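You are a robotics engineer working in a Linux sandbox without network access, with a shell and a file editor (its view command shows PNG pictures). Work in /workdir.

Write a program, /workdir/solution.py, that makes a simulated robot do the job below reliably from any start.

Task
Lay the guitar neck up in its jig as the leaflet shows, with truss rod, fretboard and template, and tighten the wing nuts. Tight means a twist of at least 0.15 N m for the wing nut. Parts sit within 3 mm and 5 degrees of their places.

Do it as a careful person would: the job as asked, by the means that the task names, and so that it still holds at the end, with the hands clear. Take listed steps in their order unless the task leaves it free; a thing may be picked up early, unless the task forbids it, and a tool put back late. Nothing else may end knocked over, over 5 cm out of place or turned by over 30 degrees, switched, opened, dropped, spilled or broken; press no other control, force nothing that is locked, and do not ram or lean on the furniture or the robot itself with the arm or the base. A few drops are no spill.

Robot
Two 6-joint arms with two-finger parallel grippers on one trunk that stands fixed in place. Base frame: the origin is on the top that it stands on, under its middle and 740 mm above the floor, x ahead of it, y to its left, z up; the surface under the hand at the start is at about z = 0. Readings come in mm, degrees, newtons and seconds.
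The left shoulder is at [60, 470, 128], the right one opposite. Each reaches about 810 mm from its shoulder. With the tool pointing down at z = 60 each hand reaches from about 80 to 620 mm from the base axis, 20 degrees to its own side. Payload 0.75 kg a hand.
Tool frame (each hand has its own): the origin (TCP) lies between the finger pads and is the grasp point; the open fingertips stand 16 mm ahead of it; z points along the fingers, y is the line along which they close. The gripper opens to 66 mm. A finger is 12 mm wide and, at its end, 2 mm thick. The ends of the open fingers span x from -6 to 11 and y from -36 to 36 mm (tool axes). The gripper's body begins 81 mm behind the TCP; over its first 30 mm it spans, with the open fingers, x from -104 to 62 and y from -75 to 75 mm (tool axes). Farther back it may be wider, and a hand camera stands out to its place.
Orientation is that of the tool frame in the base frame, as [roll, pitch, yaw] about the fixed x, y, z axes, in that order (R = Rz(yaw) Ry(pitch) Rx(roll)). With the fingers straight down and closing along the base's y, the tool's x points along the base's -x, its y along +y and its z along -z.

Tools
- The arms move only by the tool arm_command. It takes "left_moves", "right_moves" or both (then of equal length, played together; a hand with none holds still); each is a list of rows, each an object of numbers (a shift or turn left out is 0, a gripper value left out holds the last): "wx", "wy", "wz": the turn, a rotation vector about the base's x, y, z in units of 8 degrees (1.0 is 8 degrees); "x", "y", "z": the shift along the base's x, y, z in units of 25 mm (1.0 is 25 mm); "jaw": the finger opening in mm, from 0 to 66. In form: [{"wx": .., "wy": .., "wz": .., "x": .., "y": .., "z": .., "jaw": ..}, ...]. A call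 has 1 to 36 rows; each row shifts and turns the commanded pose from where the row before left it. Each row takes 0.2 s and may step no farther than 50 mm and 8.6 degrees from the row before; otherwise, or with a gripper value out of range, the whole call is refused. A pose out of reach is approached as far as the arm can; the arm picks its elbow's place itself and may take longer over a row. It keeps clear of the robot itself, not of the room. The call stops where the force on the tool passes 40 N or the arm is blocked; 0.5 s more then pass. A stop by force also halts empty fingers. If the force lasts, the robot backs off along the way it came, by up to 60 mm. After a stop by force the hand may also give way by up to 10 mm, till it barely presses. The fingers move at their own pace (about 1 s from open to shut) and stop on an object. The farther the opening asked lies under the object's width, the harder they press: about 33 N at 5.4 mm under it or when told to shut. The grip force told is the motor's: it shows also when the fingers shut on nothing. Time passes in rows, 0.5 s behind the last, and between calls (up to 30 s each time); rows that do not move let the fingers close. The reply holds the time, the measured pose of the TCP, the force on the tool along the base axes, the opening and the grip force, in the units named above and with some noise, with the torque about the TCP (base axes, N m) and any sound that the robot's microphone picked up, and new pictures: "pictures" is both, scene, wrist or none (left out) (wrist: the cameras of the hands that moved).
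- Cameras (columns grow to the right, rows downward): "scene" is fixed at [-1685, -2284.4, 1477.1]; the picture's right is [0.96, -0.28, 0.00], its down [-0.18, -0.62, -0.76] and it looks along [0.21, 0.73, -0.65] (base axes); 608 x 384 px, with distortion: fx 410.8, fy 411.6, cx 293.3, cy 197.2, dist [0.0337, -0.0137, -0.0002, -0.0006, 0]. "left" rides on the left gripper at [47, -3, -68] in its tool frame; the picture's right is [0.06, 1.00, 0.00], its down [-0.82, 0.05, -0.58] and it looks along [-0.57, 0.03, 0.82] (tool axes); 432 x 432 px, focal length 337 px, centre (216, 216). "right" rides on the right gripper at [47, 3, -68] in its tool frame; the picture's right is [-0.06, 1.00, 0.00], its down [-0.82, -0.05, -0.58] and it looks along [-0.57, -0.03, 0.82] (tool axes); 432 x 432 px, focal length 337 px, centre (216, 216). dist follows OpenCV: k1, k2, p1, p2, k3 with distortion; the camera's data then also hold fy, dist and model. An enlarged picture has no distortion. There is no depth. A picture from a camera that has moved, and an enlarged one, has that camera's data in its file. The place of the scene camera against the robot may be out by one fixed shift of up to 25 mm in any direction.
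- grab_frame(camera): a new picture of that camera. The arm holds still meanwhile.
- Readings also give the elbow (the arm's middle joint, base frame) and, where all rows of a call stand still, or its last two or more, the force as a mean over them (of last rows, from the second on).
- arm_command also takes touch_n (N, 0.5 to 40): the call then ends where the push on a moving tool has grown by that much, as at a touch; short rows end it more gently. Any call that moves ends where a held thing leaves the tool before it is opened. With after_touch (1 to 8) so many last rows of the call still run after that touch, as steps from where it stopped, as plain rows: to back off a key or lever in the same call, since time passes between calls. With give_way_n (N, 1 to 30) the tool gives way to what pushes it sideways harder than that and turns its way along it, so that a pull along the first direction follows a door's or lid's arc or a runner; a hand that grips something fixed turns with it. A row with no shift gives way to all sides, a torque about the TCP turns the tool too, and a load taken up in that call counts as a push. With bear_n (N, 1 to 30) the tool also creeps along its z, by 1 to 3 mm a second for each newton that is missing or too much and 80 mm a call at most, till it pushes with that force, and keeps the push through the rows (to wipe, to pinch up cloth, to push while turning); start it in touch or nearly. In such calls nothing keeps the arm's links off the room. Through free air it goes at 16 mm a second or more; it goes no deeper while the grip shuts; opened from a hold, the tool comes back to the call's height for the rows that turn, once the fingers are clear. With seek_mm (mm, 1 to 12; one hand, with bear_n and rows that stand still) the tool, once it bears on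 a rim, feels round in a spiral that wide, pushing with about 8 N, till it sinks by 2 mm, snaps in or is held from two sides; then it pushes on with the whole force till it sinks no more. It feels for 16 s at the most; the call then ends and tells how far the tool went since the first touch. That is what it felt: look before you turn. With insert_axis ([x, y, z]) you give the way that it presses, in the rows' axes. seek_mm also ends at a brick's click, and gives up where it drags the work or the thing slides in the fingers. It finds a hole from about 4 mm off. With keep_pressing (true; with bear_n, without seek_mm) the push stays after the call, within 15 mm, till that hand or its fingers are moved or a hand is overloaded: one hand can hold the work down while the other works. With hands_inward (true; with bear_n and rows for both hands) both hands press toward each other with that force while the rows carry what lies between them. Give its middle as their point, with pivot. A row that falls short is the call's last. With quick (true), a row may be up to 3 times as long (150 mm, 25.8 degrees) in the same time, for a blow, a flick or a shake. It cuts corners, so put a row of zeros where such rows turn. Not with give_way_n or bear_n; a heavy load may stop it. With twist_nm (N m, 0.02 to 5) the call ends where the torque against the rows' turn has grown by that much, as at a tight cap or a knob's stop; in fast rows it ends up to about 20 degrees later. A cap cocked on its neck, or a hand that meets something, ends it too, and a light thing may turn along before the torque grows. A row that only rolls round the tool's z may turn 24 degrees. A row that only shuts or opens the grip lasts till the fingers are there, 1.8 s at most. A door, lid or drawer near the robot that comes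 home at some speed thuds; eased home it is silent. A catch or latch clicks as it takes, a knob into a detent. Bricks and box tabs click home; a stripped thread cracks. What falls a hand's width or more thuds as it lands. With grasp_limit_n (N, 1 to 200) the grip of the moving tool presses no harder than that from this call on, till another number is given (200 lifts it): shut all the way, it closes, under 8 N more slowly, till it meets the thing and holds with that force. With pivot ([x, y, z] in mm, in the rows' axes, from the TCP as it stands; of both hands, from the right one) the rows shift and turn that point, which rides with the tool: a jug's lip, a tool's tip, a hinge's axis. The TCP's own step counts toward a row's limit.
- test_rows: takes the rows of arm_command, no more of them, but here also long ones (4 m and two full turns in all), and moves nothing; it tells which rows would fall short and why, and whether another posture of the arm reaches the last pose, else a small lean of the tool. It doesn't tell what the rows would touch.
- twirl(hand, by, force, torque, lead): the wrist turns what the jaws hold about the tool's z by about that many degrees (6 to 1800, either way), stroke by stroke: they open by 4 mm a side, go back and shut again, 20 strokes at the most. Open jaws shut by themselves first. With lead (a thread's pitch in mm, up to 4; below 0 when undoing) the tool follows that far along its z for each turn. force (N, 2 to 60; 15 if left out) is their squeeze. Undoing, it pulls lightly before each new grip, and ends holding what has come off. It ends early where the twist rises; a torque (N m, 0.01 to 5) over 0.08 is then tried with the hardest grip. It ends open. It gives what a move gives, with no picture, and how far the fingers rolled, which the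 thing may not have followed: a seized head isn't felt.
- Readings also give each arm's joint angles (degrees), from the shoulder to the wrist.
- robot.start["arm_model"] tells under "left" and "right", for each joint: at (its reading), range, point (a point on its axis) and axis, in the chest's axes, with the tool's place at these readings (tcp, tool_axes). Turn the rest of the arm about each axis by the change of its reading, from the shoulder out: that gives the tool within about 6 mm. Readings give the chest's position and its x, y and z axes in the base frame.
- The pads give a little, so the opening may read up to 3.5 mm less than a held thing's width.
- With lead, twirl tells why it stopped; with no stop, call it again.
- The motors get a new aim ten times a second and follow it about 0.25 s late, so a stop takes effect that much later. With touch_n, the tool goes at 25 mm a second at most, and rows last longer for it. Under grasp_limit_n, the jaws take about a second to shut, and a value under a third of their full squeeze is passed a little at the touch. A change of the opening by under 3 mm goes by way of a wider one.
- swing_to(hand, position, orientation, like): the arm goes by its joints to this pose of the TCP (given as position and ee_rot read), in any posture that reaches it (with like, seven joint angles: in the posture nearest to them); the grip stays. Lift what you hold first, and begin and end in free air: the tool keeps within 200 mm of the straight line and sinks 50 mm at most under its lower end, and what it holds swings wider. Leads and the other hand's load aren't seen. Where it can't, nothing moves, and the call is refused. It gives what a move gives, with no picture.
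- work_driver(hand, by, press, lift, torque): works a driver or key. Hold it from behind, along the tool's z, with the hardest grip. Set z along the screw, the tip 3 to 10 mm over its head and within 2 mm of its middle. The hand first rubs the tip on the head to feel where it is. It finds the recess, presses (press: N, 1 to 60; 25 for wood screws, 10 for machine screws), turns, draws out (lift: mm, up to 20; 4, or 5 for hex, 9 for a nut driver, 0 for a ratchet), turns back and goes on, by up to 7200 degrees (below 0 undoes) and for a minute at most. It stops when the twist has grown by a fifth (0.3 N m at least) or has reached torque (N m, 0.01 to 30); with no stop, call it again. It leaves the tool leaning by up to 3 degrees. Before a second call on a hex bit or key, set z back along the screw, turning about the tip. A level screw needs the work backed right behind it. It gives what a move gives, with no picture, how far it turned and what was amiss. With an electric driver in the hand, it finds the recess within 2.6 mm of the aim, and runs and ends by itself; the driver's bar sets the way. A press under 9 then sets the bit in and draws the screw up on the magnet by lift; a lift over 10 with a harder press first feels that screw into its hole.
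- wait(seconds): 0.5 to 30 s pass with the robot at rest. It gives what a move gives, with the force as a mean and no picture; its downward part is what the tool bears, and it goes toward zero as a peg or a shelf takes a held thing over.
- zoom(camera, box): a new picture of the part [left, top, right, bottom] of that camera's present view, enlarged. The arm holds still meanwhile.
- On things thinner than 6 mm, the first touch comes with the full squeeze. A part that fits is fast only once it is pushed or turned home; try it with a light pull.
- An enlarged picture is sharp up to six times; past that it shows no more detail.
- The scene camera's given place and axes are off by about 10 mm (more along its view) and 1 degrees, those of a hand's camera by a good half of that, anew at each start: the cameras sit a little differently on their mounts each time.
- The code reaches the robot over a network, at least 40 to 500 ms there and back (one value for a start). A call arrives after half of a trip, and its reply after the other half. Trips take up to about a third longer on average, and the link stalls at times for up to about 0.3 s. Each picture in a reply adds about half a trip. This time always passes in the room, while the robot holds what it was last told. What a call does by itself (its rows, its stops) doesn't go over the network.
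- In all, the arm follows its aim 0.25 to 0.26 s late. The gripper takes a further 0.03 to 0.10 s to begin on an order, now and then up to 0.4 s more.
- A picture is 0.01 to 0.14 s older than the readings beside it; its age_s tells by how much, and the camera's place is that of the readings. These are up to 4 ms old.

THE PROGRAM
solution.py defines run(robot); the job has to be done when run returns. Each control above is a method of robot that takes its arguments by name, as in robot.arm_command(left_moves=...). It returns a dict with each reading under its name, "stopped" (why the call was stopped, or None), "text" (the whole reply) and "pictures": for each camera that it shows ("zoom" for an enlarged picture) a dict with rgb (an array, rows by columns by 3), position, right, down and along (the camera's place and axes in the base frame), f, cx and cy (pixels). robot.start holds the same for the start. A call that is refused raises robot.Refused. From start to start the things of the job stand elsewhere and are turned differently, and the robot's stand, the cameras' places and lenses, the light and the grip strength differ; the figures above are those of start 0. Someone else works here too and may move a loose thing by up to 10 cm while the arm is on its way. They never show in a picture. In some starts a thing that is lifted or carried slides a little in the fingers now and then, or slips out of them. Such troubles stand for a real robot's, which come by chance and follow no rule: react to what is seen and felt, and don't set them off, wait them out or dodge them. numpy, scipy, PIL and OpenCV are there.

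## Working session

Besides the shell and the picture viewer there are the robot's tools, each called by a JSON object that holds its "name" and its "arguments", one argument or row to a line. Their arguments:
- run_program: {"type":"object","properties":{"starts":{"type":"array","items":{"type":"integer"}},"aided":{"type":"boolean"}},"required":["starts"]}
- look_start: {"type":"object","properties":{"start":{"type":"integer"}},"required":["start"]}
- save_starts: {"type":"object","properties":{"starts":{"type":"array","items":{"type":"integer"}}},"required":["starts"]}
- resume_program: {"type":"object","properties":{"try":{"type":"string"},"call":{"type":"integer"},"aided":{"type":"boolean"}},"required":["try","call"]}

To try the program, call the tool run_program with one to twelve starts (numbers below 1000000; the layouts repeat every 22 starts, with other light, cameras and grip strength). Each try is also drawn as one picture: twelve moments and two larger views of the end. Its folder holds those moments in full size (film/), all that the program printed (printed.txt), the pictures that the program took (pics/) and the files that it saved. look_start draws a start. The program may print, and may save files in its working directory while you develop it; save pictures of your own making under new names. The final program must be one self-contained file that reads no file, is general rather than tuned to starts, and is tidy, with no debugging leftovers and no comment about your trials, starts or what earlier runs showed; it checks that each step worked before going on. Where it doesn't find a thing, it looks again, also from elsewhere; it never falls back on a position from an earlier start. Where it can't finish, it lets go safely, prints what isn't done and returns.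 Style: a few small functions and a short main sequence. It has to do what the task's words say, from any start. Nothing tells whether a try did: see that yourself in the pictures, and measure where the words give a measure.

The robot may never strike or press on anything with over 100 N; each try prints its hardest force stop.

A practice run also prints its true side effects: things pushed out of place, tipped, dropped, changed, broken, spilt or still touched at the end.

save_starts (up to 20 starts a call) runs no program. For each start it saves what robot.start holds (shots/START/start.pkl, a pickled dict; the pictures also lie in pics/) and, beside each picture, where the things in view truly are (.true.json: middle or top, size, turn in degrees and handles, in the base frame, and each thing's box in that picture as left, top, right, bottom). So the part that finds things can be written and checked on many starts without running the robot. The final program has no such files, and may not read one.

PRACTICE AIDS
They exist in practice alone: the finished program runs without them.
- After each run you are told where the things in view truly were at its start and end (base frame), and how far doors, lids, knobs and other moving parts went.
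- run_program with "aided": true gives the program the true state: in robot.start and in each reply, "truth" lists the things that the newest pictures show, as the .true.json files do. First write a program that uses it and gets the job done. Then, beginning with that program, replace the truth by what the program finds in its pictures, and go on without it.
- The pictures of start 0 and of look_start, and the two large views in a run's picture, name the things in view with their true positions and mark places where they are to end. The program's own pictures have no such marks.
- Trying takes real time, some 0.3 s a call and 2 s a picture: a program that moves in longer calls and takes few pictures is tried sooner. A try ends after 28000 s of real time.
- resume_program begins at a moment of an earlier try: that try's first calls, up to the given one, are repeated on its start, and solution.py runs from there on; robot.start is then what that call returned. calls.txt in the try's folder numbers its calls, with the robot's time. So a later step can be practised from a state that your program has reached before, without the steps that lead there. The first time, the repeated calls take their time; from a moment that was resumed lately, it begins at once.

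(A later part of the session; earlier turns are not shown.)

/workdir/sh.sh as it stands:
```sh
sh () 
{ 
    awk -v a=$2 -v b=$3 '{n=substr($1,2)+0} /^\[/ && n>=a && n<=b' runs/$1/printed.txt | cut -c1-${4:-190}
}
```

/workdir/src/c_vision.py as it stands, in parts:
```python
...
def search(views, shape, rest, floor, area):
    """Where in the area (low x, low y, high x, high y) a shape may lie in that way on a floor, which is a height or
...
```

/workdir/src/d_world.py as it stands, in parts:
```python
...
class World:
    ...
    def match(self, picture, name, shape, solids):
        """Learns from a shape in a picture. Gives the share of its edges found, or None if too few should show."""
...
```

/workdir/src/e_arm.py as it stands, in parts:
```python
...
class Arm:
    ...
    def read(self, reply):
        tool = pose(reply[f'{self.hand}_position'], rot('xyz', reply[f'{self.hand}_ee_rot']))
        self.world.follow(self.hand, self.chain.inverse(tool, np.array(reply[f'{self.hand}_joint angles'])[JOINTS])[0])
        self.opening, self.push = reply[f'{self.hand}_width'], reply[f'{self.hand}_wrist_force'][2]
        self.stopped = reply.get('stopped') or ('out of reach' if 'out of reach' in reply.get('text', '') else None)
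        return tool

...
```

```bash
cd /workdir; . ./sh.sh; sh 031_start51 340 480 | grep -vE "settle|look |lift|   nut" | cut -c1-210 | head -90
```

```text
[343 549s] sweep 0.65 [ 0 -1] (0.0,0.0,0.0 yaw 3.00 tilt 0.00)
[343 549s]     TRUE nut 0 [415.0, 271.0, 106.0] yaw -88.0 tilt 1 z [96.0, 115.0] est (420.8,274.3,96.7 yaw 93.28 tilt 0.13)
[345 551s] sweep 0.66 [0 0] (0.0,0.0,0.0 yaw 0.00 tilt 0.00)
[345 551s]     TRUE nut 0 [415.0, 271.0, 89.0] yaw -91.0 tilt 1 z [80.0, 98.0] est (419.9,274.9,79.8 yaw 90.20 tilt 0.38)
[346 551s] sweep 0.58 [0 3] (0.0,0.0,0.0 yaw 0.00 tilt 0.00)
[346 551s]     TRUE nut 0 [415.0, 271.0, 89.0] yaw -91.0 tilt 1 z [80.0, 98.0] est (419.7,275.1,79.8 yaw 90.16 tilt 0.43)
[352 563s] lower 7.8 tool [419.44 276.18  87.42] give [-0.19  0.09  0.7   0.01  0.13  0.08] F [0.9, 0.0, 0.8] M [0.07, 0.02, -0.11] w 13.4
[353 564s] lower 4.5 tool [419.35 276.01  85.04] give [-0.27 -0.12  2.8  -0.09  0.14 -0.02] F [0.6, 1.7, 10.0] M [0.01, 0.14, -0.05] w 13.4
[353 564s] INSERT nut 0 True [ 0.08 -0.21 -0.   -0.16 -0.06  0.  ]
[354 568s] TURN nut 0 0.2 False z 5.7 tool [416.52 274.17  83.52] give [-2.51 -2.57  3.79 -0.07  0.15  1.  ] F [-3.4, 0.6, 11.3] M [-0.05, 0.04, 0.14] w 12.5 roll 154.0
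[357 577s] TURN nut 0 0.2 False z 5.1 tool [418.53 274.2   83.13] give [-1.06  0.1  -0.32  0.25  0.33  1.45] F [-0.8, -0.3, 4.4] M [0.17, 0.04, 0.1] w 31.4 roll 154.0
[358 579s] jaw 54 tool [418.84 274.01  82.13] give [-0.76 -0.1  -1.31  0.25  0.33  1.05] F [-0.2, 0.2, 1.9] M [0.03, 0.01, 0.1] w 54.1
[359 579s] sweep 0.43 [-4  4] (0.0,0.0,0.0 yaw -80.00 tilt 0.00)
[359 579s]     TRUE nut 0 [414.0, 270.0, 76.0] yaw -83.0 tilt 0 z [67.0, 85.0] est (419.4,274.2,68.2 yaw -80.37 tilt 0.13)
[359 579s] ON STUD nut 0 True z 6.5 TRUE bar 1 [367.0, 269.0, 54.0] yaw -90.0 tilt 0 z [46.0, 62.0] est (373.1,273.2,45.4 yaw 90.43 tilt 0.24)
[362 589s] TURN nut 0 0.2 False z 5.7 tool [418.39 273.9   83.61] give [-1.05  0.06 -1.41  0.3   0.34  1.13] F [-0.2, 0.7, 5.0] M [0.0, -0.02, 0.12] w 13.1 roll 154.2
[365 599s] TURN nut 0 0.2 False z 5.2 tool [419.71 274.04  83.44] give [ 0.83 -0.91  0.7  -0.11 -0.11  1.01] F [0.9, 0.0, 4.2] M [0.15, 0.02, 0.06] w 13.4 roll 154.3
[368 608s] TURN nut 0 0.2 False z 4.7 tool [419.72 274.14  82.94] give [ 0.63 -0.61  0.29  0.   -0.01  0.89] F [-2.8, 1.9, 2.7] M [0.06, -0.11, 0.07] w 13.4 roll 154.3
[371 617s] TURN nut 0 0.2 False z 4.2 tool [418.29 274.    83.5 ] give [-0.87  0.7  -1.62  0.32  0.27  1.55] F [-1.5, 1.4, 0.5] M [0.0, -0.1, 0.11] w 13.1 roll 153.8
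[374 626s] TURN nut 0 0.2 False z 3.7 tool [418.99 273.92  84.41] give [ 0.13 -0.2  -2.   -0.09  0.07  1.48] F [1.8, -0.4, 1.6] M [0.1, 0.02, 0.08] w 13.2 roll 154.0
[378 638s] TURN nut 0 0.2 False z 3.2 tool [418.99 274.02  82.61] give [ 0.17  0.2  -2.02  0.07 -0.1   1.24] F [-1.5, 1.4, 1.2] M [0.08, -0.11, 0.09] w 13.4 roll 154.1
[381 646s] TURN nut 0 0.2 False z 2.7 tool [418.01 274.2   81.62] give [-1.68 -0.29 -1.62  0.22  0.27  1.09] F [-1.0, 1.4, 2.2] M [-0.01, -0.05, 0.1] w 12.9 roll 154.3
[384 655s] TURN nut 0 0.2 False z 2.2 tool [419.61 273.95  81.42] give [ 0.93 -0.11 -2.21  0.1  -0.03  1.34] F [1.6, -0.4, 0.1] M [0.15, -0.03, 0.06] w 13.1 roll 154.2
[387 664s] TURN nut 0 0.2 False z 1.7 tool [418.83 273.93  80.14] give [-0.67 -0.6  -2.01  0.   -0.02  1.21] F [-1.1, 1.7, 0.0] M [-0.06, -0.24, 0.05] w 13.3 roll 154.1
[390 672s] TURN nut 0 0.2 False z 1.2 tool [418.61 273.92  82.22] give [-0.37 -0.2  -1.81  0.02  0.18  1.22] F [0.3, 0.3, 2.1] M [0.02, -0.1, 0.13] w 13.1 roll 154.1
[391 674s] jaw 54 tool [418.41 273.81  82.02] give [-0.57 -0.3  -2.01  0.03  0.28  0.82] F [-1.1, 1.2, 0.8] M [-0.02, -0.08, 0.07] w 54.4
[392 674s] sweep 0.30 [0 4] (0.0,0.0,0.0 yaw -12.00 tilt 0.00)
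[392 674s]     TRUE nut 0 [414.0, 270.0, 71.0] yaw 167.0 tilt 0 z [62.0, 80.0] est (419.5,274.2,64.4 yaw 167.38 tilt 0.13)
[392 674s] ON STUD nut 0 True z 2.6 TRUE bar 1 [367.0, 269.0, 55.0] yaw -90.0 tilt 2 z [45.0, 64.0] est (373.1,273.2,45.4 yaw 90.43 tilt 0.24)
[395 682s] TURN nut 0 0.2 False z 2.2 tool [418.51 273.84  81.03] give [-0.28  0.17 -1.61 -0.05  0.36  1.06] F [-2.6, 2.1, -0.1] M [-0.02, -0.13, 0.11] w 13.2 roll 154.1
[399 692s] TURN nut 0 0.2 False z 1.7 tool [419.3  273.96  81.92] give [ 0.24 -0.03 -1.52  0.09  0.12  1.09] F [1.7, -0.4, -0.9] M [0.11, -0.07, 0.11] w 13.4 roll 154.0
[402 702s] TURN nut 0 0.2 False z 1.2 tool [419.03 273.86  81.65] give [ 0.53 -0.21 -1.6   0.2  -0.02  1.16] F [-1.2, 1.5, 1.3] M [0.09, -0.12, 0.16] w 12.6 roll 154.1
[403 704s] jaw 54 tool [417.54 273.71  80.75] give [-0.97 -0.31 -2.51  0.16  0.59  0.46] F [-2.4, 0.7, 0.2] M [0.02, -0.04, 0.03] w 54.2
[404 704s] sweep 0.29 [-5  0] (0.0,0.0,0.0 yaw 20.00 tilt 0.00)
[404 704s]     TRUE nut 0 [414.0, 270.0, 69.0] yaw 23.0 tilt 0 z [60.0, 78.0] est (419.6,274.4,63.2 yaw 19.87 tilt 0.19)
[404 704s] ON STUD nut 0 True z 1.4 TRUE bar 1 [368.0, 269.0, 57.0] yaw -90.0 tilt 7 z [42.0, 72.0] est (373.1,273.2,45.4 yaw 90.43 tilt 0.24)
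[405 706s] jaw 54 tool [416.01 273.95  76.93] give [-1.07 -0.41 -2.61  0.16  0.59  0.46] F [-1.8, 1.4, -0.4] M [-0.07, -0.01, 0.07] w 54.2
[407 710s] CHECKPOINT started nut 0 cpu 38
[407 710s] plan nut 2 (362.0,541.5,0.0 yaw 13.93 tilt 0.00) ('left', 14.2, '(1.0,0.0,16.5 yaw 0.00 tilt 0.00)', '(327.6,273.5,68.1 yaw 90.20 tilt 0.05)')
[407 710s] plan nut 1 (299.0,532.5,0.0 yaw -32.68 tilt 0.00) ('left', 14.2, '(1.0,0.0,16.5 yaw 0.00 tilt 0.00)', '(327.6,273.5,68.1 yaw 90.20 tilt 0.05)')
[407 710s] plan nut 3 (479.0,556.5,0.0 yaw 0.00 tilt 0.00) ('left', 14.2, '(1.0,0.0,16.5 yaw 0.00 tilt 0.00)', '(327.6,273.5,68.1 yaw 90.20 tilt 0.05)')
[407 710s] plan nut 1 (299.0,532.5,0.0 yaw -32.68 tilt 0.00) ('left', 14.2, '(1.0,0.0,16.5 yaw 0.00 tilt 0.00)', '(327.6,273.5,68.1 yaw 90.20 tilt 0.05)')
[409 712s] sweep 0.63 [0 1] (0.0,0.0,0.0 yaw 0.00 tilt 0.00)
[409 712s]     TRUE nut 1 [295.0, 530.0, 9.0] yaw 149.0 tilt 0 z [0.0, 18.0] est (299.2,532.4,0.0 yaw -32.68 tilt 0.00)
[410 714s] jaw 28 tool [301.7  531.21 151.5 ] give [ 0.2  -2.2  -0.53 -0.17  0.63 -0.5 ] F [4.5, 0.0, 1.5] M [0.02, 0.06, -0.05] w 28.1
[412 716s] sweep 0.61 [-6 -3] (0.0,0.0,0.0 yaw 0.00 tilt 0.00)
[412 716s]     TRUE nut 1 [295.0, 530.0, 9.0] yaw 149.0 tilt 0 z [0.0, 18.0] est (298.3,531.4,-0.0 yaw -32.68 tilt 0.00)
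[415 722s] lower 25.5 tool [298.73 530.06  16.96] give [-0.31 -0.65  3.38  0.03 -0.09 -0.03] F [-2.8, -0.3, 16.1] M [0.08, 0.05, 0.06] w 27.1
[415 722s] found at left [0.  0.  0.4 0.  0.  0. ]
[416 724s] lower -3.4 tool [298.15 529.85  16.73] give [-0.5  -0.75  0.1  -0.05 -0.03 -0.03] F [-0.9, 0.7, 6.7] M [0.11, -0.18, -0.11] w 27.8
[417 724s] sweep 0.54 [-2 -4] (0.0,0.0,0.0 yaw 4.00 tilt 0.00)
[417 724s]     TRUE nut 1 [295.0, 530.0, 9.0] yaw 149.0 tilt 0 z [0.0, 18.0] est (297.2,531.5,-0.0 yaw -28.68 tilt 0.00)
[417 724s] close in True [ 0.65  0.24  0.16  0.16 -0.17 -4.05]
[418 726s] jaw 0 tool [298.78 529.98  16.81] give [-0.11 -0.65  0.1   0.11 -0.15  0.27] F [2.1, 1.9, 5.0] M [-0.08, 0.05, -0.1] w 13.4
[419 728s] TAKEN nut 1
[423 734s] sweep 0.69 [0 0] (0.0,0.0,0.0 yaw 0.00 tilt 0.00)
[423 734s]     TRUE nut 1 [323.0, 272.0, 109.0] yaw -89.0 tilt 0 z [100.0, 118.0] est (328.1,274.6,99.6 yaw 90.40 tilt 0.16)
[425 736s] sweep 0.71 [0 0] (0.0,0.0,0.0 yaw 0.00 tilt 0.00)
[425 736s]     TRUE nut 1 [322.0, 271.0, 90.0] yaw -89.0 tilt 1 z [81.0, 99.0] est (327.1,274.3,81.0 yaw 90.08 tilt 0.08)
[426 736s] sweep 0.60 [1 0] (0.0,0.0,0.0 yaw 0.00 tilt 0.00)
[426 736s]     TRUE nut 1 [322.0, 271.0, 90.0] yaw -89.0 tilt 1 z [81.0, 99.0] est (327.0,274.3,81.0 yaw 90.06 tilt 0.08)
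[431 746s] lower 7.9 tool [327.34 274.5   87.68] give [-0.42 -0.75  1.41 -0.14 -0.17 -0.09] F [1.0, 0.1, 5.2] M [0.06, 0.08, -0.12] w 13.4
[432 748s] lower 4.5 tool [327.54 274.34  84.99] give [-0.2  -0.95  3.21 -0.26 -0.36 -0.09] F [0.0, 0.3, 9.2] M [0.09, 0.13, -0.07] w 13.4
[432 748s] INSERT nut 1 True [ 0.82 -0.09  0.27  0.43 -0.16 -0.15]
[433 753s] TURN nut 1 0.2 False z 5.6 tool [323.86 273.85  83.06] give [-3.05 -1.7   4.41 -0.29  0.23  1.27] F [-4.3, 2.6, 15.7] M [0.06, 0.15, 0.22] w 12.7 roll 154.0
[436 760s] NOTE arm_command stopped in row 3 (left hand): the torque grew by the amount asked; the commanded pose is now the measured one stopped in row 3 (left hand): the torque grew by the
[436 760s] TURN nut 1 0.2 True z 5.6 tool [328.08 272.94  85.48] give [0. 0. 0. 0. 0. 0.] F [1.6, -0.6, -2.6] M [-0.07, -0.14, -0.04] w 12.9 roll -21.6
[437 761s] jaw 54 tool [327.27 273.42  85.47] give [-0.8   0.5  -0.    0.15  0.17  0.3 ] F [0.5, -0.2, 0.7] M [-0.03, -0.05, -0.03] w 54.2
[438 761s] sweep 0.56 [ 1 -3] (0.0,0.0,0.0 yaw 28.00 tilt 0.00)
[438 761s]     TRUE nut 1 [322.0, 270.0, 76.0] yaw 14.0 tilt 0 z [67.0, 86.0] est (327.6,273.5,66.2 yaw -164.40 tilt 0.06)
[438 761s] ON STUD nut 1 True z 4.5 TRUE bar 1 [368.0, 270.0, 56.0] yaw -91.0 tilt 4 z [43.0, 68.0] est (373.1,273.1,45.4 yaw 90.43 tilt 0.24)
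[439 763s] jaw 54 tool [327.43 273.5   85.63] give [-0.9   0.6  -0.    0.15  0.17  0.3 ] F [0.3, -0.8, 0.0] M [-0.05, -0.05, -0.01] w 54.2
[444 771s] NOTE arm_command stopped in row 4 (left hand): the torque grew by the amount asked; the commanded pose is now the measured one stopped in row 4 (left hand): the torque grew by the
[444 771s] TURN nut 1 0.2 True z 4.4 tool [328.35 272.75  84.12] give [0. 0. 0. 0. 0. 0.] F [1.9, -1.4, -2.7] M [0.05, -0.18, 0.03] w 13.2 roll -17.7
[445 773s] jaw 54 tool [327.04 273.31  84.2 ] give [-1.3   0.6   0.09  0.14  0.38  0.4 ] F [0.0, 1.0, -0.5] M [-0.03, -0.06, -0.01] w 54.0
[446 773s] sweep 0.51 [0 0] (0.0,0.0,0.0 yaw 32.00 tilt 0.00)
[446 773s]     TRUE nut 1 [322.0, 270.0, 76.0] yaw 13.0 tilt 0 z [67.0, 86.0] est (327.6,273.5,66.2 yaw -164.59 tilt 0.07)
[446 773s] ON STUD nut 1 True z 4.4 TRUE bar 1 [368.0, 270.0, 56.0] yaw -91.0 tilt 4 z [43.0, 68.0] est (373.1,273.0,45.4 yaw 90.43 tilt 0.24)
[447 775s] jaw 54 tool [327.12 273.6   84.25] give [-1.4   0.6   0.09  0.14  0.38  0.4 ] F [-0.2, -0.4, -0.1] M [-0.04, -0.04, -0.04] w 54.0
[452 786s] TURN nut 1 0.2 False z 3.9 tool [327.29 273.13  82.68] give [ 0.63  0.32 -2.6  -0.16  0.1   1.44] F [2.3, -2.1, 2.3] M [0.05, 0.06, 0.15] w 12.7 roll 154.3
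[455 793s] NOTE arm_command stopped in row 2 (left hand): the torque grew by the amount asked; the commanded pose is now the measured one stopped in row 2 (left hand): the torque grew by the
[455 793s] TURN nut 1 0.2 True z 3.9 tool [324.15 273.86  81.83] give [0. 0. 0. 0. 0. 0.] F [0.6, 0.1, 3.6] M [-0.02, 0.02, 0.18] w 24.1 roll -25.6
[456 794s] jaw 54 tool [325.28 273.18  81.85] give [ 1.1  -0.7   0.01 -0.24 -0.15  0.1 ] F [1.2, -0.6, -0.5] M [-0.03, -0.06, 0.03] w 54.0
[457 794s] sweep 0.55 [1 1] (0.0,0.0,0.0 yaw 24.00 tilt 0.00)
[457 794s]     TRUE nut 1 [322.0, 270.0, 76.0] yaw -163.0 tilt 0 z [67.0, 85.0] est (327.6,273.5,66.0 yaw 15.17 tilt 0.08)
[457 794s] ON STUD nut 1 True z 4.3 TRUE bar 1 [368.0, 270.0, 56.0] yaw -91.0 tilt 4 z [44.0, 68.0] est (373.1,273.0,45.4 yaw 90.43 tilt 0.24)
[458 796s] jaw 54 tool [325.44 273.49  81.82] give [ 1.1  -0.6   0.11 -0.24 -0.15  0.1 ] F [-0.3, -0.8, -0.2] M [0.0, -0.07, 0.0] w 54.0
[463 804s] NOTE arm_command stopped in row 4 (left hand): the torque grew by the amount asked; the commanded pose is now the measured one stopped in row 4 (left hand): the torque grew by the
[463 804s] TURN nut 1 0.2 True z 4.2 tool [328.37 272.89  83.59] give [0. 0. 0. 0. 0. 0.] F [0.8, 0.9, -2.9] M [-0.07, -0.16, 0.07] w 12.7 roll -19.0
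[464 806s] jaw 54 tool [327.15 273.35  83.77] give [-1.2   0.5   0.19  0.22  0.35  0.4 ] F [-1.6, 1.5, 1.2] M [-0.03, -0.04, -0.08] w 54.0
```

```bash
cd /workdir; . ./sh.sh; sh 031_start56 660 680 220 | head -50
```

```text
[662 1122s] settle left [-0.73  0.08 -0.27  0.26  0.04  0.11] lag [-0.4   0.39  0.65  0.08  0.03 -0.21]
[663 1125s] NOTE arm_command stopped in row 7 (left hand): the torque grew by the amount asked; the commanded pose is now the measured one stopped in row 7 (left hand): the torque grew by the amount asked; the commanded 
[663 1125s] TURN nut 1 0.2 True z -0.9 tool [320.64 -31.2   81.7 ] give [0. 0. 0. 0. 0. 0.] F [3.3, -6.2, 3.0] M [0.13, 0.07, -0.28] w 12.3 roll 4.4
[664 1127s] jaw 54 tool [320.74 -31.8   81.5 ] give [ 0.1  -0.6  -0.19 -0.19 -0.07  0.7 ] F [4.3, -7.3, 1.8] M [0.03, 0.09, -0.05] w 53.7
[665 1127s] look left jig:0.23 board:0.90 bar 1:0.04
[665 1127s] sweep 0.43 [1 4] (0.0,0.0,0.0 yaw 20.00 tilt 0.00)
[665 1127s]    nut True jig (-5.6,-45.9,62.2 yaw 46.31 tilt 0.15)
[665 1127s]     TRUE nut 1 [322.0, -30.0, 71.0] yaw 136.0 tilt 0 z [62.0, 80.0] est (320.2,-30.5,62.4 yaw -44.23 tilt 0.18)
[665 1127s] ON STUD nut 1 True z 0.6 TRUE bar 1 [369.0, -31.0, 54.0] yaw 90.0 tilt 1 z [46.0, 63.0] est (365.6,-31.5,45.9 yaw 89.07 tilt 0.07)
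[666 1128s] jaw 54 tool [319.58 -30.95  80.24] give [ 0.   -0.51 -0.39 -0.19 -0.07  0.7 ] F [2.9, -6.1, 2.2] M [0.05, 0.1, -0.06] w 53.7
[667 1130s] lift 20.0 tool [320.44 -31.51 103.51] give [-3.4   0.27 -3.93  0.45  0.45  0.29] F [-3.7, 6.4, -2.5] M [-0.04, 0.0, -0.03] w 53.7
[670 1134s] settle left [-0.09 -0.34  1.6  -0.19  0.26  0.18] lag [-0.31  0.36  1.03 -0.23 -0.25 -0.3 ]
[671 1140s] NOTE arm_command stopped in row 14 (left hand): the force on the tool passed its limit at 40 N (the readings are from after the stop); the commanded pose is now the measured one stopped in row 14 (left hand):
[671 1140s] TURN nut 1 0.3 False z 0.6 tool [310.1  -19.39  76.09] give [0. 0. 0. 0. 0. 0.] F [4.5, -7.5, 3.5] M [0.13, 0.1, 0.1] w 2.8 roll 4.0
[672 1142s] jaw 54 tool [310.51 -20.39  75.4 ] give [ 0.4  -1.02 -0.68 -0.28 -0.11  0.  ] F [4.1, -7.2, 0.7] M [0.02, 0.07, -0.01] w 54.0
[673 1142s] look left jig:0.21 neck:0.80 board:0.92 bar 1:0.04 pin 1:0.72
[673 1142s] sweep 0.34 [-2 -3] (0.0,0.0,0.0 yaw 20.00 tilt 0.00)
[673 1142s]    nut True jig (-5.5,-46.1,61.1 yaw 46.68 tilt 0.14)
[673 1142s]     TRUE nut 1 [322.0, -30.0, 71.0] yaw 134.0 tilt 0 z [62.0, 80.0] est (320.1,-30.7,61.3 yaw -43.86 tilt 0.17)
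[673 1142s] ON STUD nut 1 True z -0.5 TRUE bar 1 [369.0, -31.0, 54.0] yaw 90.0 tilt 1 z [46.0, 63.0] est (365.6,-31.5,45.9 yaw 89.07 tilt 0.07)
[674 1143s] jaw 54 tool [310.14 -19.69  74.58] give [ 0.4  -0.92 -0.78 -0.28 -0.11  0.  ] F [4.1, -7.5, 1.5] M [0.0, 0.08, -0.02] w 54.0
[675 1145s] lift 20.0 tool [311.25 -21.03  97.42] give [-3.13 -0.24 -6.99  0.68  0.43 -0.2 ] F [-3.4, 4.6, -2.9] M [-0.04, -0.08, 0.09] w 54.0
[679 1151s] settle left [-0.02  0.73  0.99 -0.03  0.26  0.27] lag [-0.26  0.85 -0.21 -0.32  0.08 -0.33]
[680 1153s] NOTE arm_command stopped in row 4 (left hand): the torque grew by the amount asked; the commanded pose is now the measured one stopped in row 4 (left hand): the torque grew by the amount asked; the commanded 
[680 1153s] TURN nut 1 0.2 True z -0.6 tool [320.06 -29.37  82.14] give [0. 0. 0. 0. 0. 0.] F [4.3, -7.7, 3.7] M [0.04, 0.02, -0.33] w 12.3 roll 17.9
```

```bash
cd /workdir; cat > dev/nz.py <<'E'
import re,glob,sys,numpy as np
rows=[]
for f in sorted(glob.glob('runs/029_start*/printed.txt')+glob.glob('runs/03[0-9]_start*/printed.txt')):
    count={};last=None;sw=None;started=set();n={}
    for l in open(f):
        if m:=re.search(r'sweep ([\d.]+)',l): sw=float(m[1])
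        if m:=re.search(r'TRUE (nut \d) .* z \[([-\d.]+), ([-\d.]+)\]',l): last=(m[1],(float(m[2])+float(m[3])-18)/2)
        if m:=re.search(r'TURN (nut \d) ([\d.]+) (\w+) z ([-\d.]+)',l): count[m[1]]=float(m[4])
        if m:=re.search(r'started (nut \d)',l): started.add(m[1])
        if (m:=re.search(r'ON STUD (nut \d) True z ([-\d.]+)',l)) and last and last[0]==m[1] and m[1] in count:
            n[m[1]]=n.get(m[1],0)+1
            rows.append((f[5:16],m[1],m[1] in started,n[m[1]],count[m[1]],float(m[2]),last[1]-62,sw))
a=np.array([r[2:] for r in rows],float)
e=a[:,3]-a[:,4]
print(len(a),'look err',np.percentile(e,[0,1,5,25,50,75,95,99,100]).round(1))
for lo,hi in((0,.35),(.35,.45),(.45,.55),(.55,1)):
    k=(a[:,5]>=lo)&(a[:,5]<hi); print(lo,k.sum(),np.percentile(e[k],[0,5,50,95,100]).round(1))
k=(a[:,0]==0)&(a[:,1]==1)
print('first look: count err',k.sum(),np.percentile((a[:,2]-a[:,4])[k],[0,1,5,25,50,75,95,99,100]).round(1))
print('first look: look err',np.percentile(e[k],[0,1,5,25,50,75,95,99,100]).round(1))
for r in rows:
    if not r[2] and (abs(r[4]-r[6])>1.6 or abs(r[5]-r[6])>1.8): print(r)
E
python3 dev/nz.py
```

```text
545 look err [-3.5 -1.4 -1.1 -0.6 -0.2  0.2  0.8  1.6  3.4]
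0 12 [-0.6 -0.5 -0.1  3.   3.4]
0.35 193 [-1.7 -1.  -0.2  0.9  1.6]
0.45 253 [-1.4 -1.1 -0.2  0.6  2.7]
0.55 87 [-3.5 -1.3 -0.3  0.6  1.9]
first look: count err 118 [-0.5 -0.4  0.   0.1  0.6  0.6  0.6  0.7  0.7]
first look: look err [-1.7 -1.4 -1.1 -0.4 -0.1  0.3  0.7  1.5  1.9]
('029_start27', 'nut 3', False, 1, 3.6, 4.9, 3.0, 0.66)
('030_start33', 'nut 1', False, 3, 0.7, -1.2, -1.0, 0.51)
('031_start51', 'nut 0', False, 2, 1.2, 2.6, 0.0, 0.3)
('031_start51', 'nut 0', False, 3, 1.2, 1.4, -2.0, 0.29)
```

```bash
cd /workdir; cat src/d_world.py
```

```text
# ---------------------------------------------------------------- where things are

OFFSET_SPREAD = np.array([.6, 1.5, 2.5, 1.5, 2, 3])      # degrees between the joints and their readings
PLAY_SPREAD = np.array([.06, .1, .15, .15, .2, .15])     # the part of that which changes with posture and load
GOOD, SURE, FAIR = .35, .45, .28      # shares of edges that make a match: as a rule, after a wide search, of a nut


def given_mount(hand):
    return pose([47, -2.8 * SIDE[hand], -68], rot('xyz', [-35.07, 0, 90 - 3.41 * SIDE[hand]]))


class World:
    """A tree of frames (bench, hands, cameras, parts) with one covariance over all their errors."""

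    def __init__(self, chains, joints):
        self.chains, self.joints = chains, joints
        self.value, self.parent, self.slot, self.cov = {}, {}, {}, np.zeros((0, 0))
        self.homes, self.misses = {}, []       # the places each part was taken from; the tool's poses at failed grips
        for hand in SIDE:
            self.put((hand, 'offset'), np.zeros(6), OFFSET_SPREAD)
            self.put((hand, 'play'), np.zeros(6), PLAY_SPREAD)
            self.put((hand, 'camera'), given_mount(hand), spread(5, .6), hand)

    def put(self, name, value, deviations, parent=None):
        """Enters a thing, or forgets what was known of it."""
        if name not in self.slot:
            self.slot[name] = slice(len(self.cov), len(self.cov) + 6)
            self.cov = np.pad(self.cov, (0, 6))
        self.value[name], self.parent[name] = value, parent
        self.cov[self.slot[name]] = self.cov[:, self.slot[name]] = 0
        self.loosen(name, deviations)

    def loosen(self, name, deviations, axes=np.eye(3)):
        axes = block_diag(axes, axes)
        self.cov[self.slot[name], self.slot[name]] += axes * np.square(deviations) @ axes.T

    def forget(self, name):
        self.value.pop(name, None)

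    def snapshot(self):
        return copy.deepcopy((self.value, self.parent, self.slot, self.cov, self.joints))

    def restore(self, snapshot):
        self.value, self.parent, self.slot, self.cov, self.joints = copy.deepcopy(snapshot)

    def parts(self):
        known = (None, *SIDE, *self.value)
        return [name for name in self.value if isinstance(name, str) and self.parent[name] in known]

    def offsets(self, hand):
        return self.value[hand, 'offset'] + self.value[hand, 'play']

    def follow(self, hand, joints):
        """Takes new joint readings; the farther the arm went, the less of its play is still known."""
        keep, slot = np.exp(-norm(joints - self.joints[hand]) / 40 - .01), self.slot[hand, 'play']
        self.joints[hand] = joints
        self.value[hand, 'play'] *= keep
        self.cov[slot] *= keep
        self.cov[:, slot] *= keep
        self.loosen((hand, 'play'), PLAY_SPREAD * np.sqrt(1 - keep ** 2))

    def frame(self, name):
        """A thing's pose in the base frame, and its twist per error of the state."""
        slopes = np.zeros((6, len(self.cov)))
        if name is None:
            return np.eye(4), slopes
        if name in SIDE:
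            T, J = self.chains[name].forward(self.joints[name] + self.offsets(name))
            slopes[:, self.slot[name, 'offset']] = slopes[:, self.slot[name, 'play']] = J
            return T, slopes
        base, slopes = self.frame(self.parent[name])
        T = base @ self.value[name]
        slopes = lever(base, T) @ slopes
        slopes[:, self.slot[name]] += block_diag(base[:3, :3], base[:3, :3])
        return T, slopes

    def relative(self, name, to):
        (T, slopes), (base, base_slopes) = self.frame(name), self.frame(to)
        return inv(base) @ T, block_diag(base[:3, :3], base[:3, :3]).T @ (slopes - lever(base, T) @ base_slopes)

    def __getitem__(self, name):
        return self.frame(name)[0]

    def attach(self, name, parent):
        """From now on the thing moves with that parent."""
        self.value[name], slopes = self.relative(name, parent)
        self.parent[name], change = parent, np.eye(len(self.cov))
        change[self.slot[name]] = slopes
        self.cov = change @ self.cov @ change.T

    def learn(self, slopes, matrix, vector):
        gain = self.cov @ slopes.T @ inv(matrix @ slopes @ self.cov @ slopes.T + np.eye(len(matrix)))
        step = gain @ vector
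        self.cov -= gain @ matrix @ slopes @ self.cov
        self.cov = (self.cov + self.cov.T) / 2
        for name, value in self.value.items():
            self.value[name] = moved(value, step[self.slot[name]]) if value.ndim == 2 else value + step[self.slot[name]]

    def assume(self, name, to, T, deviations):
        """Takes it as known that a thing lies at T against another."""
        now, slopes = self.relative(name, to)
        self.learn(slopes, np.diag(deviations ** -2.), twist_to(T, now) / deviations ** 2)

    def shape(self, part):
        return HELD_PIN if kind_of(part) == 'pin' and self.parent[part] in SIDE else SHAPES[kind_of(part)]

    def edges(self, but):
        """The edge points of all parts but one and what it carries."""
        return np.vstack([apply(self[part], SHAPES[kind_of(part)].edges[:, :3])
                          for part in self.parts() if but not in (part, self.parent[part])])

    def top(self, points):
        """The height of the bench, or of the parts on it, at these x and y."""
        top = np.zeros(points.shape[:-1])
        for planes in (planes for part in self.parts() for planes in solids_at(SHAPES[kind_of(part)], self[part], 0)):
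            up = planes[:, 2] + 1e-9
            cut = -(points @ planes[:, :2].T + planes[:, 3]) / up
            low, high = cut[..., up < 0].max(-1), cut[..., up > 0].min(-1)
            top = np.maximum(top, high * (high > low))
        return top

    def solids(self, picture, part):
        """The other things that can hide a part's edges, as planes in the camera's frame."""
        view = inv(self[picture.hand, 'camera'])
        things = {name: SHAPES[kind_of(name)] for name in self.parts() if name != part}
        things[picture.hand] = picture.fingers
        growth = {name: 2.5 for name in self.parts() if self.parent[name] == part} | {self.parent[part]: -.8}
        return [planes for name, shape in things.items()
                for planes in solids_at(shape, view @ self[name], growth.get(name, .8))]

    def match(self, picture, name, shape, solids):
        """Learns from a shape in a picture. Gives the share of its edges found, or None if too few should show."""
        T, slopes = self.relative(name, (picture.hand, 'camera'))
        noise = np.diag(spread(.12, .04) ** 2)
        result = fit(picture, shape, T, slopes @ self.cov @ slopes.T + noise, solids)
        if result is None:
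            return None
        matrix, vector, share = result
        if share > GOOD:
            damping = inv(np.eye(6) + matrix @ noise)
            self.learn(slopes, damping @ matrix, damping @ vector)
        return share

    def see(self, picture, parts=None):
        """Learns from the parts in a picture but for the nuts, the large and well-known ones first."""
        self.follow(picture.hand, picture.joints)
        parts = parts or [part for part in self.parts() if kind_of(part) != 'nut']
        parts = sorted(parts, key=lambda part: list(SHAPES).index(kind_of(part)))
        return {part: self.match(picture, part, self.shape(part), self.solids(picture, part)) for part in parts}

    def see_again(self, pictures, part):
        """Learns from a part in earlier pictures. Gives the shares of its edges found where it should show."""
        joints = dict(self.joints)
        shares = [self.see(picture, [part])[part] for picture in pictures]
        for hand in SIDE:
            self.follow(hand, joints[hand])
        return [share for share in shares if share is not None] or [0]

    def see_nut(self, picture, nut, doubt, least=FAIR):
        """Learns where a nut is, how it is turned and, if it is loose, in what way it lies. Tells whether it shows."""
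        def turns(way):
            yaws = range(-24, 25, 3) if held else range(-180, 180, 4) if tilt_of(way) else range(-88, 90, 4)
            return [inv(rest) @ flat(0, 0, 0, yaw) @ way for yaw in yaws]

        self.see(picture)
        before, held, solids = self.snapshot(), self.parent[nut] in SIDE, self.solids(picture, nut)
        rest = np.eye(4) if self.parent[nut] else rest_of(nut, self[nut])
        self.loosen(nut, doubt)
        T, slopes = self.relative(nut, (picture.hand, 'camera'))
        prior = slopes @ self.cov @ slopes.T + np.diag(spread(0 if held else 3, 0) ** 2)
        score, shift, turn = sweep(picture, SHAPES['nut'], T, prior, turns(rest), solids)
        if score < least + .15 and not self.parent[nut]:
            other = sweep(picture, SHAPES['nut'], T, prior, sum(map(turns, rests(nut)), []), solids)
            if other[0] > max(score + .05, FAIR + .1):
                score, shift, turn = other
        if score > least:
            self.learn(picture.slopes(apply(T, [(0, 0, 10)]), T[:3, 3])[0] @ slopes, np.eye(2), shift)
            self.value[nut] = self.value[nut] @ turn
        else:
            self.restore(before)
        return score > least

    def camera_of(self, picture):
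        tool = self.chains[picture.hand].forward(picture.joints + self.value[picture.hand, 'offset'])[0]
        return tool @ self.value[picture.hand, 'camera']
```

```bash
cd /workdir; head -c 1500 runs/031_start51/calls.txt; echo; sed -n 428,431p runs/031_start51/calls.txt | cut -c1-600; cat > dev/hf.py <<'E'
import re,glob
for f in sorted(glob.glob('runs/029_start*/printed.txt')+glob.glob('runs/03[0-9]_start*/printed.txt')):
    L=open(f).read().split('\n'); holder=None
    for i,l in enumerate(L):
        if m:=re.search(r'jaw 0 tool',l): pass
        if m:=re.search(r'settle (\w+)',l): lasts=m[1]
        if 'TAKEN' in l: holder=lasts
        if (m:=re.match(r'\[(\d+) .*\] look (\w+) .*? (\w+|pin \d) in hand moved',l)) and m[2]!=holder and L[i+1].startswith(f'[{m[1]} ') and ' look ' in L[i+1]:
            p=m[3]; p=p if not p.isdigit() else 'pin '+p
            s=[float(x[1]) if (x:=re.search(p+r':([\d.]+)',k)) else 0 for k in L[i:i+2]]
            if s[1]>max(.45,s[0]+.2): print(f[5:16],m[1],p,s,L[i+1].split('moved')[1],L[i+2][14:140])
E
python3 dev/hf.py
```

```text
1 1.3 s swing_to
2 1.5 s grab_frame
3 3.1 s swing_to
4 3.3 s grab_frame
5 6.0 s swing_to
6 6.3 s grab_frame
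7 9.8 s swing_to
8 10.1 s grab_frame
9 12.9 s swing_to
10 13.2 s grab_frame
11 15.9 s swing_to
12 17.6 s swing_to
13 17.9 s grab_frame
14 19.4 s swing_to
15 19.7 s grab_frame
16 22.3 s swing_to
17 22.6 s grab_frame
18 26.1 s swing_to
19 26.4 s grab_frame
20 29.1 s swing_to
21 29.4 s grab_frame
22 32.1 s swing_to
23 41.5 s swing_to
24 41.8 s grab_frame
25 43.7 s arm_command
26 44.0 s grab_frame
27 46.2 s arm_command
28 48.3 s arm_command
29 49.9 s arm_command
30 52.0 s arm_command
31 52.3 s grab_frame
32 56.1 s arm_command
33 56.4 s grab_frame
34 58.6 s arm_command
35 58.9 s grab_frame
36 61.4 s swing_to
37 61.6 s grab_frame
38 62.2 s zoom
39 64.4 s arm_command
40 64.6 s grab_frame
41 65.1 s zoom
42 67.5 s arm_command
43 69.2 s arm_command
44 71.0 s arm_command
45 72.8 s arm_command
46 74.5 s arm_command
47 76.3 s arm_command
48 77.8 s arm_command
49 79.2 s arm_command
50 81.6 s arm_command
51 82.9 s arm_command
52 85.1 s swing_to
53 85.3 s grab_frame
54 87.7 s swing_to
55 89.4 s swing_to
56 89.6 s grab_frame
57 91.8 s arm_command
58 93.4 s arm_command
59 93.6 s grab_frame
60 95.6 s arm_command
61 97.4 s arm_command
62 98.9 s arm_command
63 100.5 s arm_command
64 102.6 s arm_command
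65 102.8 s grab_frame
66 106.2 s arm_command
67 106.4 s grab_frame
68 108.6 s arm_command
69 108.8 s grab_frame
70 111.2 s swing_to
71 111.5 s grab_frame
72 112.1 s zoom
73 114.2 s arm_comman
428 741.0 s arm_command
429 742.7 s arm_command
430 744.5 s arm_command
431 746.2 s arm_command
029_start28 45 neck [0.52, 0.73]  [ 0.07 -0.05  0.26  0.01 -0.12  0.06] RUE neck [368.0, 164.0, 48.0] yaw -90.0 tilt 0 z [34.0, 61.0] est (371.4,159.8,34.5 yaw -90.75 tilt 0.26)
029_start35 159 pin 0 [0.27, 1.0]  [ 5.39 -0.06  3.65 -0.16  0.81 -0.  ]  TRUE pin 0 [385.0, 465.0, 78.0] yaw 100.0 tilt 0 z [65.0, 91.0] est (379.7,462.4,64.3 yaw 120.12 tilt 0.16)
031_start45 76 rod [0.25, 0.49]  [ 3.73 -0.27  6.53 -1.16  2.87 -0.7 ] TRUE rod [368.0, 208.0, 39.0] yaw -90.0 tilt 1 z [30.0, 49.0] est (362.0,212.1,40.7 yaw -89.33 tilt 2.72)
031_start46 146 pin 0 [0.12, 1.0]  [ 8.13 -0.13  1.95 -0.04  0.45  0.  ]  TRUE pin 0 [383.0, 265.0, 61.0] yaw -60.0 tilt 0 z [48.0, 74.0] est (380.9,262.3,47.6 yaw 119.59 tilt 0.73)
031_start47 128 rod [0.33, 0.89]  [-9.97  0.1   0.29 -0.13 -6.24  2.08]  TRUE rod [364.0, 154.0, 50.0] yaw -90.0 tilt 0 z [45.0, 56.0] est (359.7,144.0,47.9 yaw -92.00 tilt 6.17)
031_start53 158 pin 0 [0.19, 1.0]  [-5.21  0.01  1.44 -0.11  0.34  0.  ]  TRUE pin 0 [385.0, 266.0, 60.0] yaw -59.0 tilt 0 z [47.0, 73.0] est (388.1,264.1,47.3 yaw 120.16 tilt 0.40)
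```

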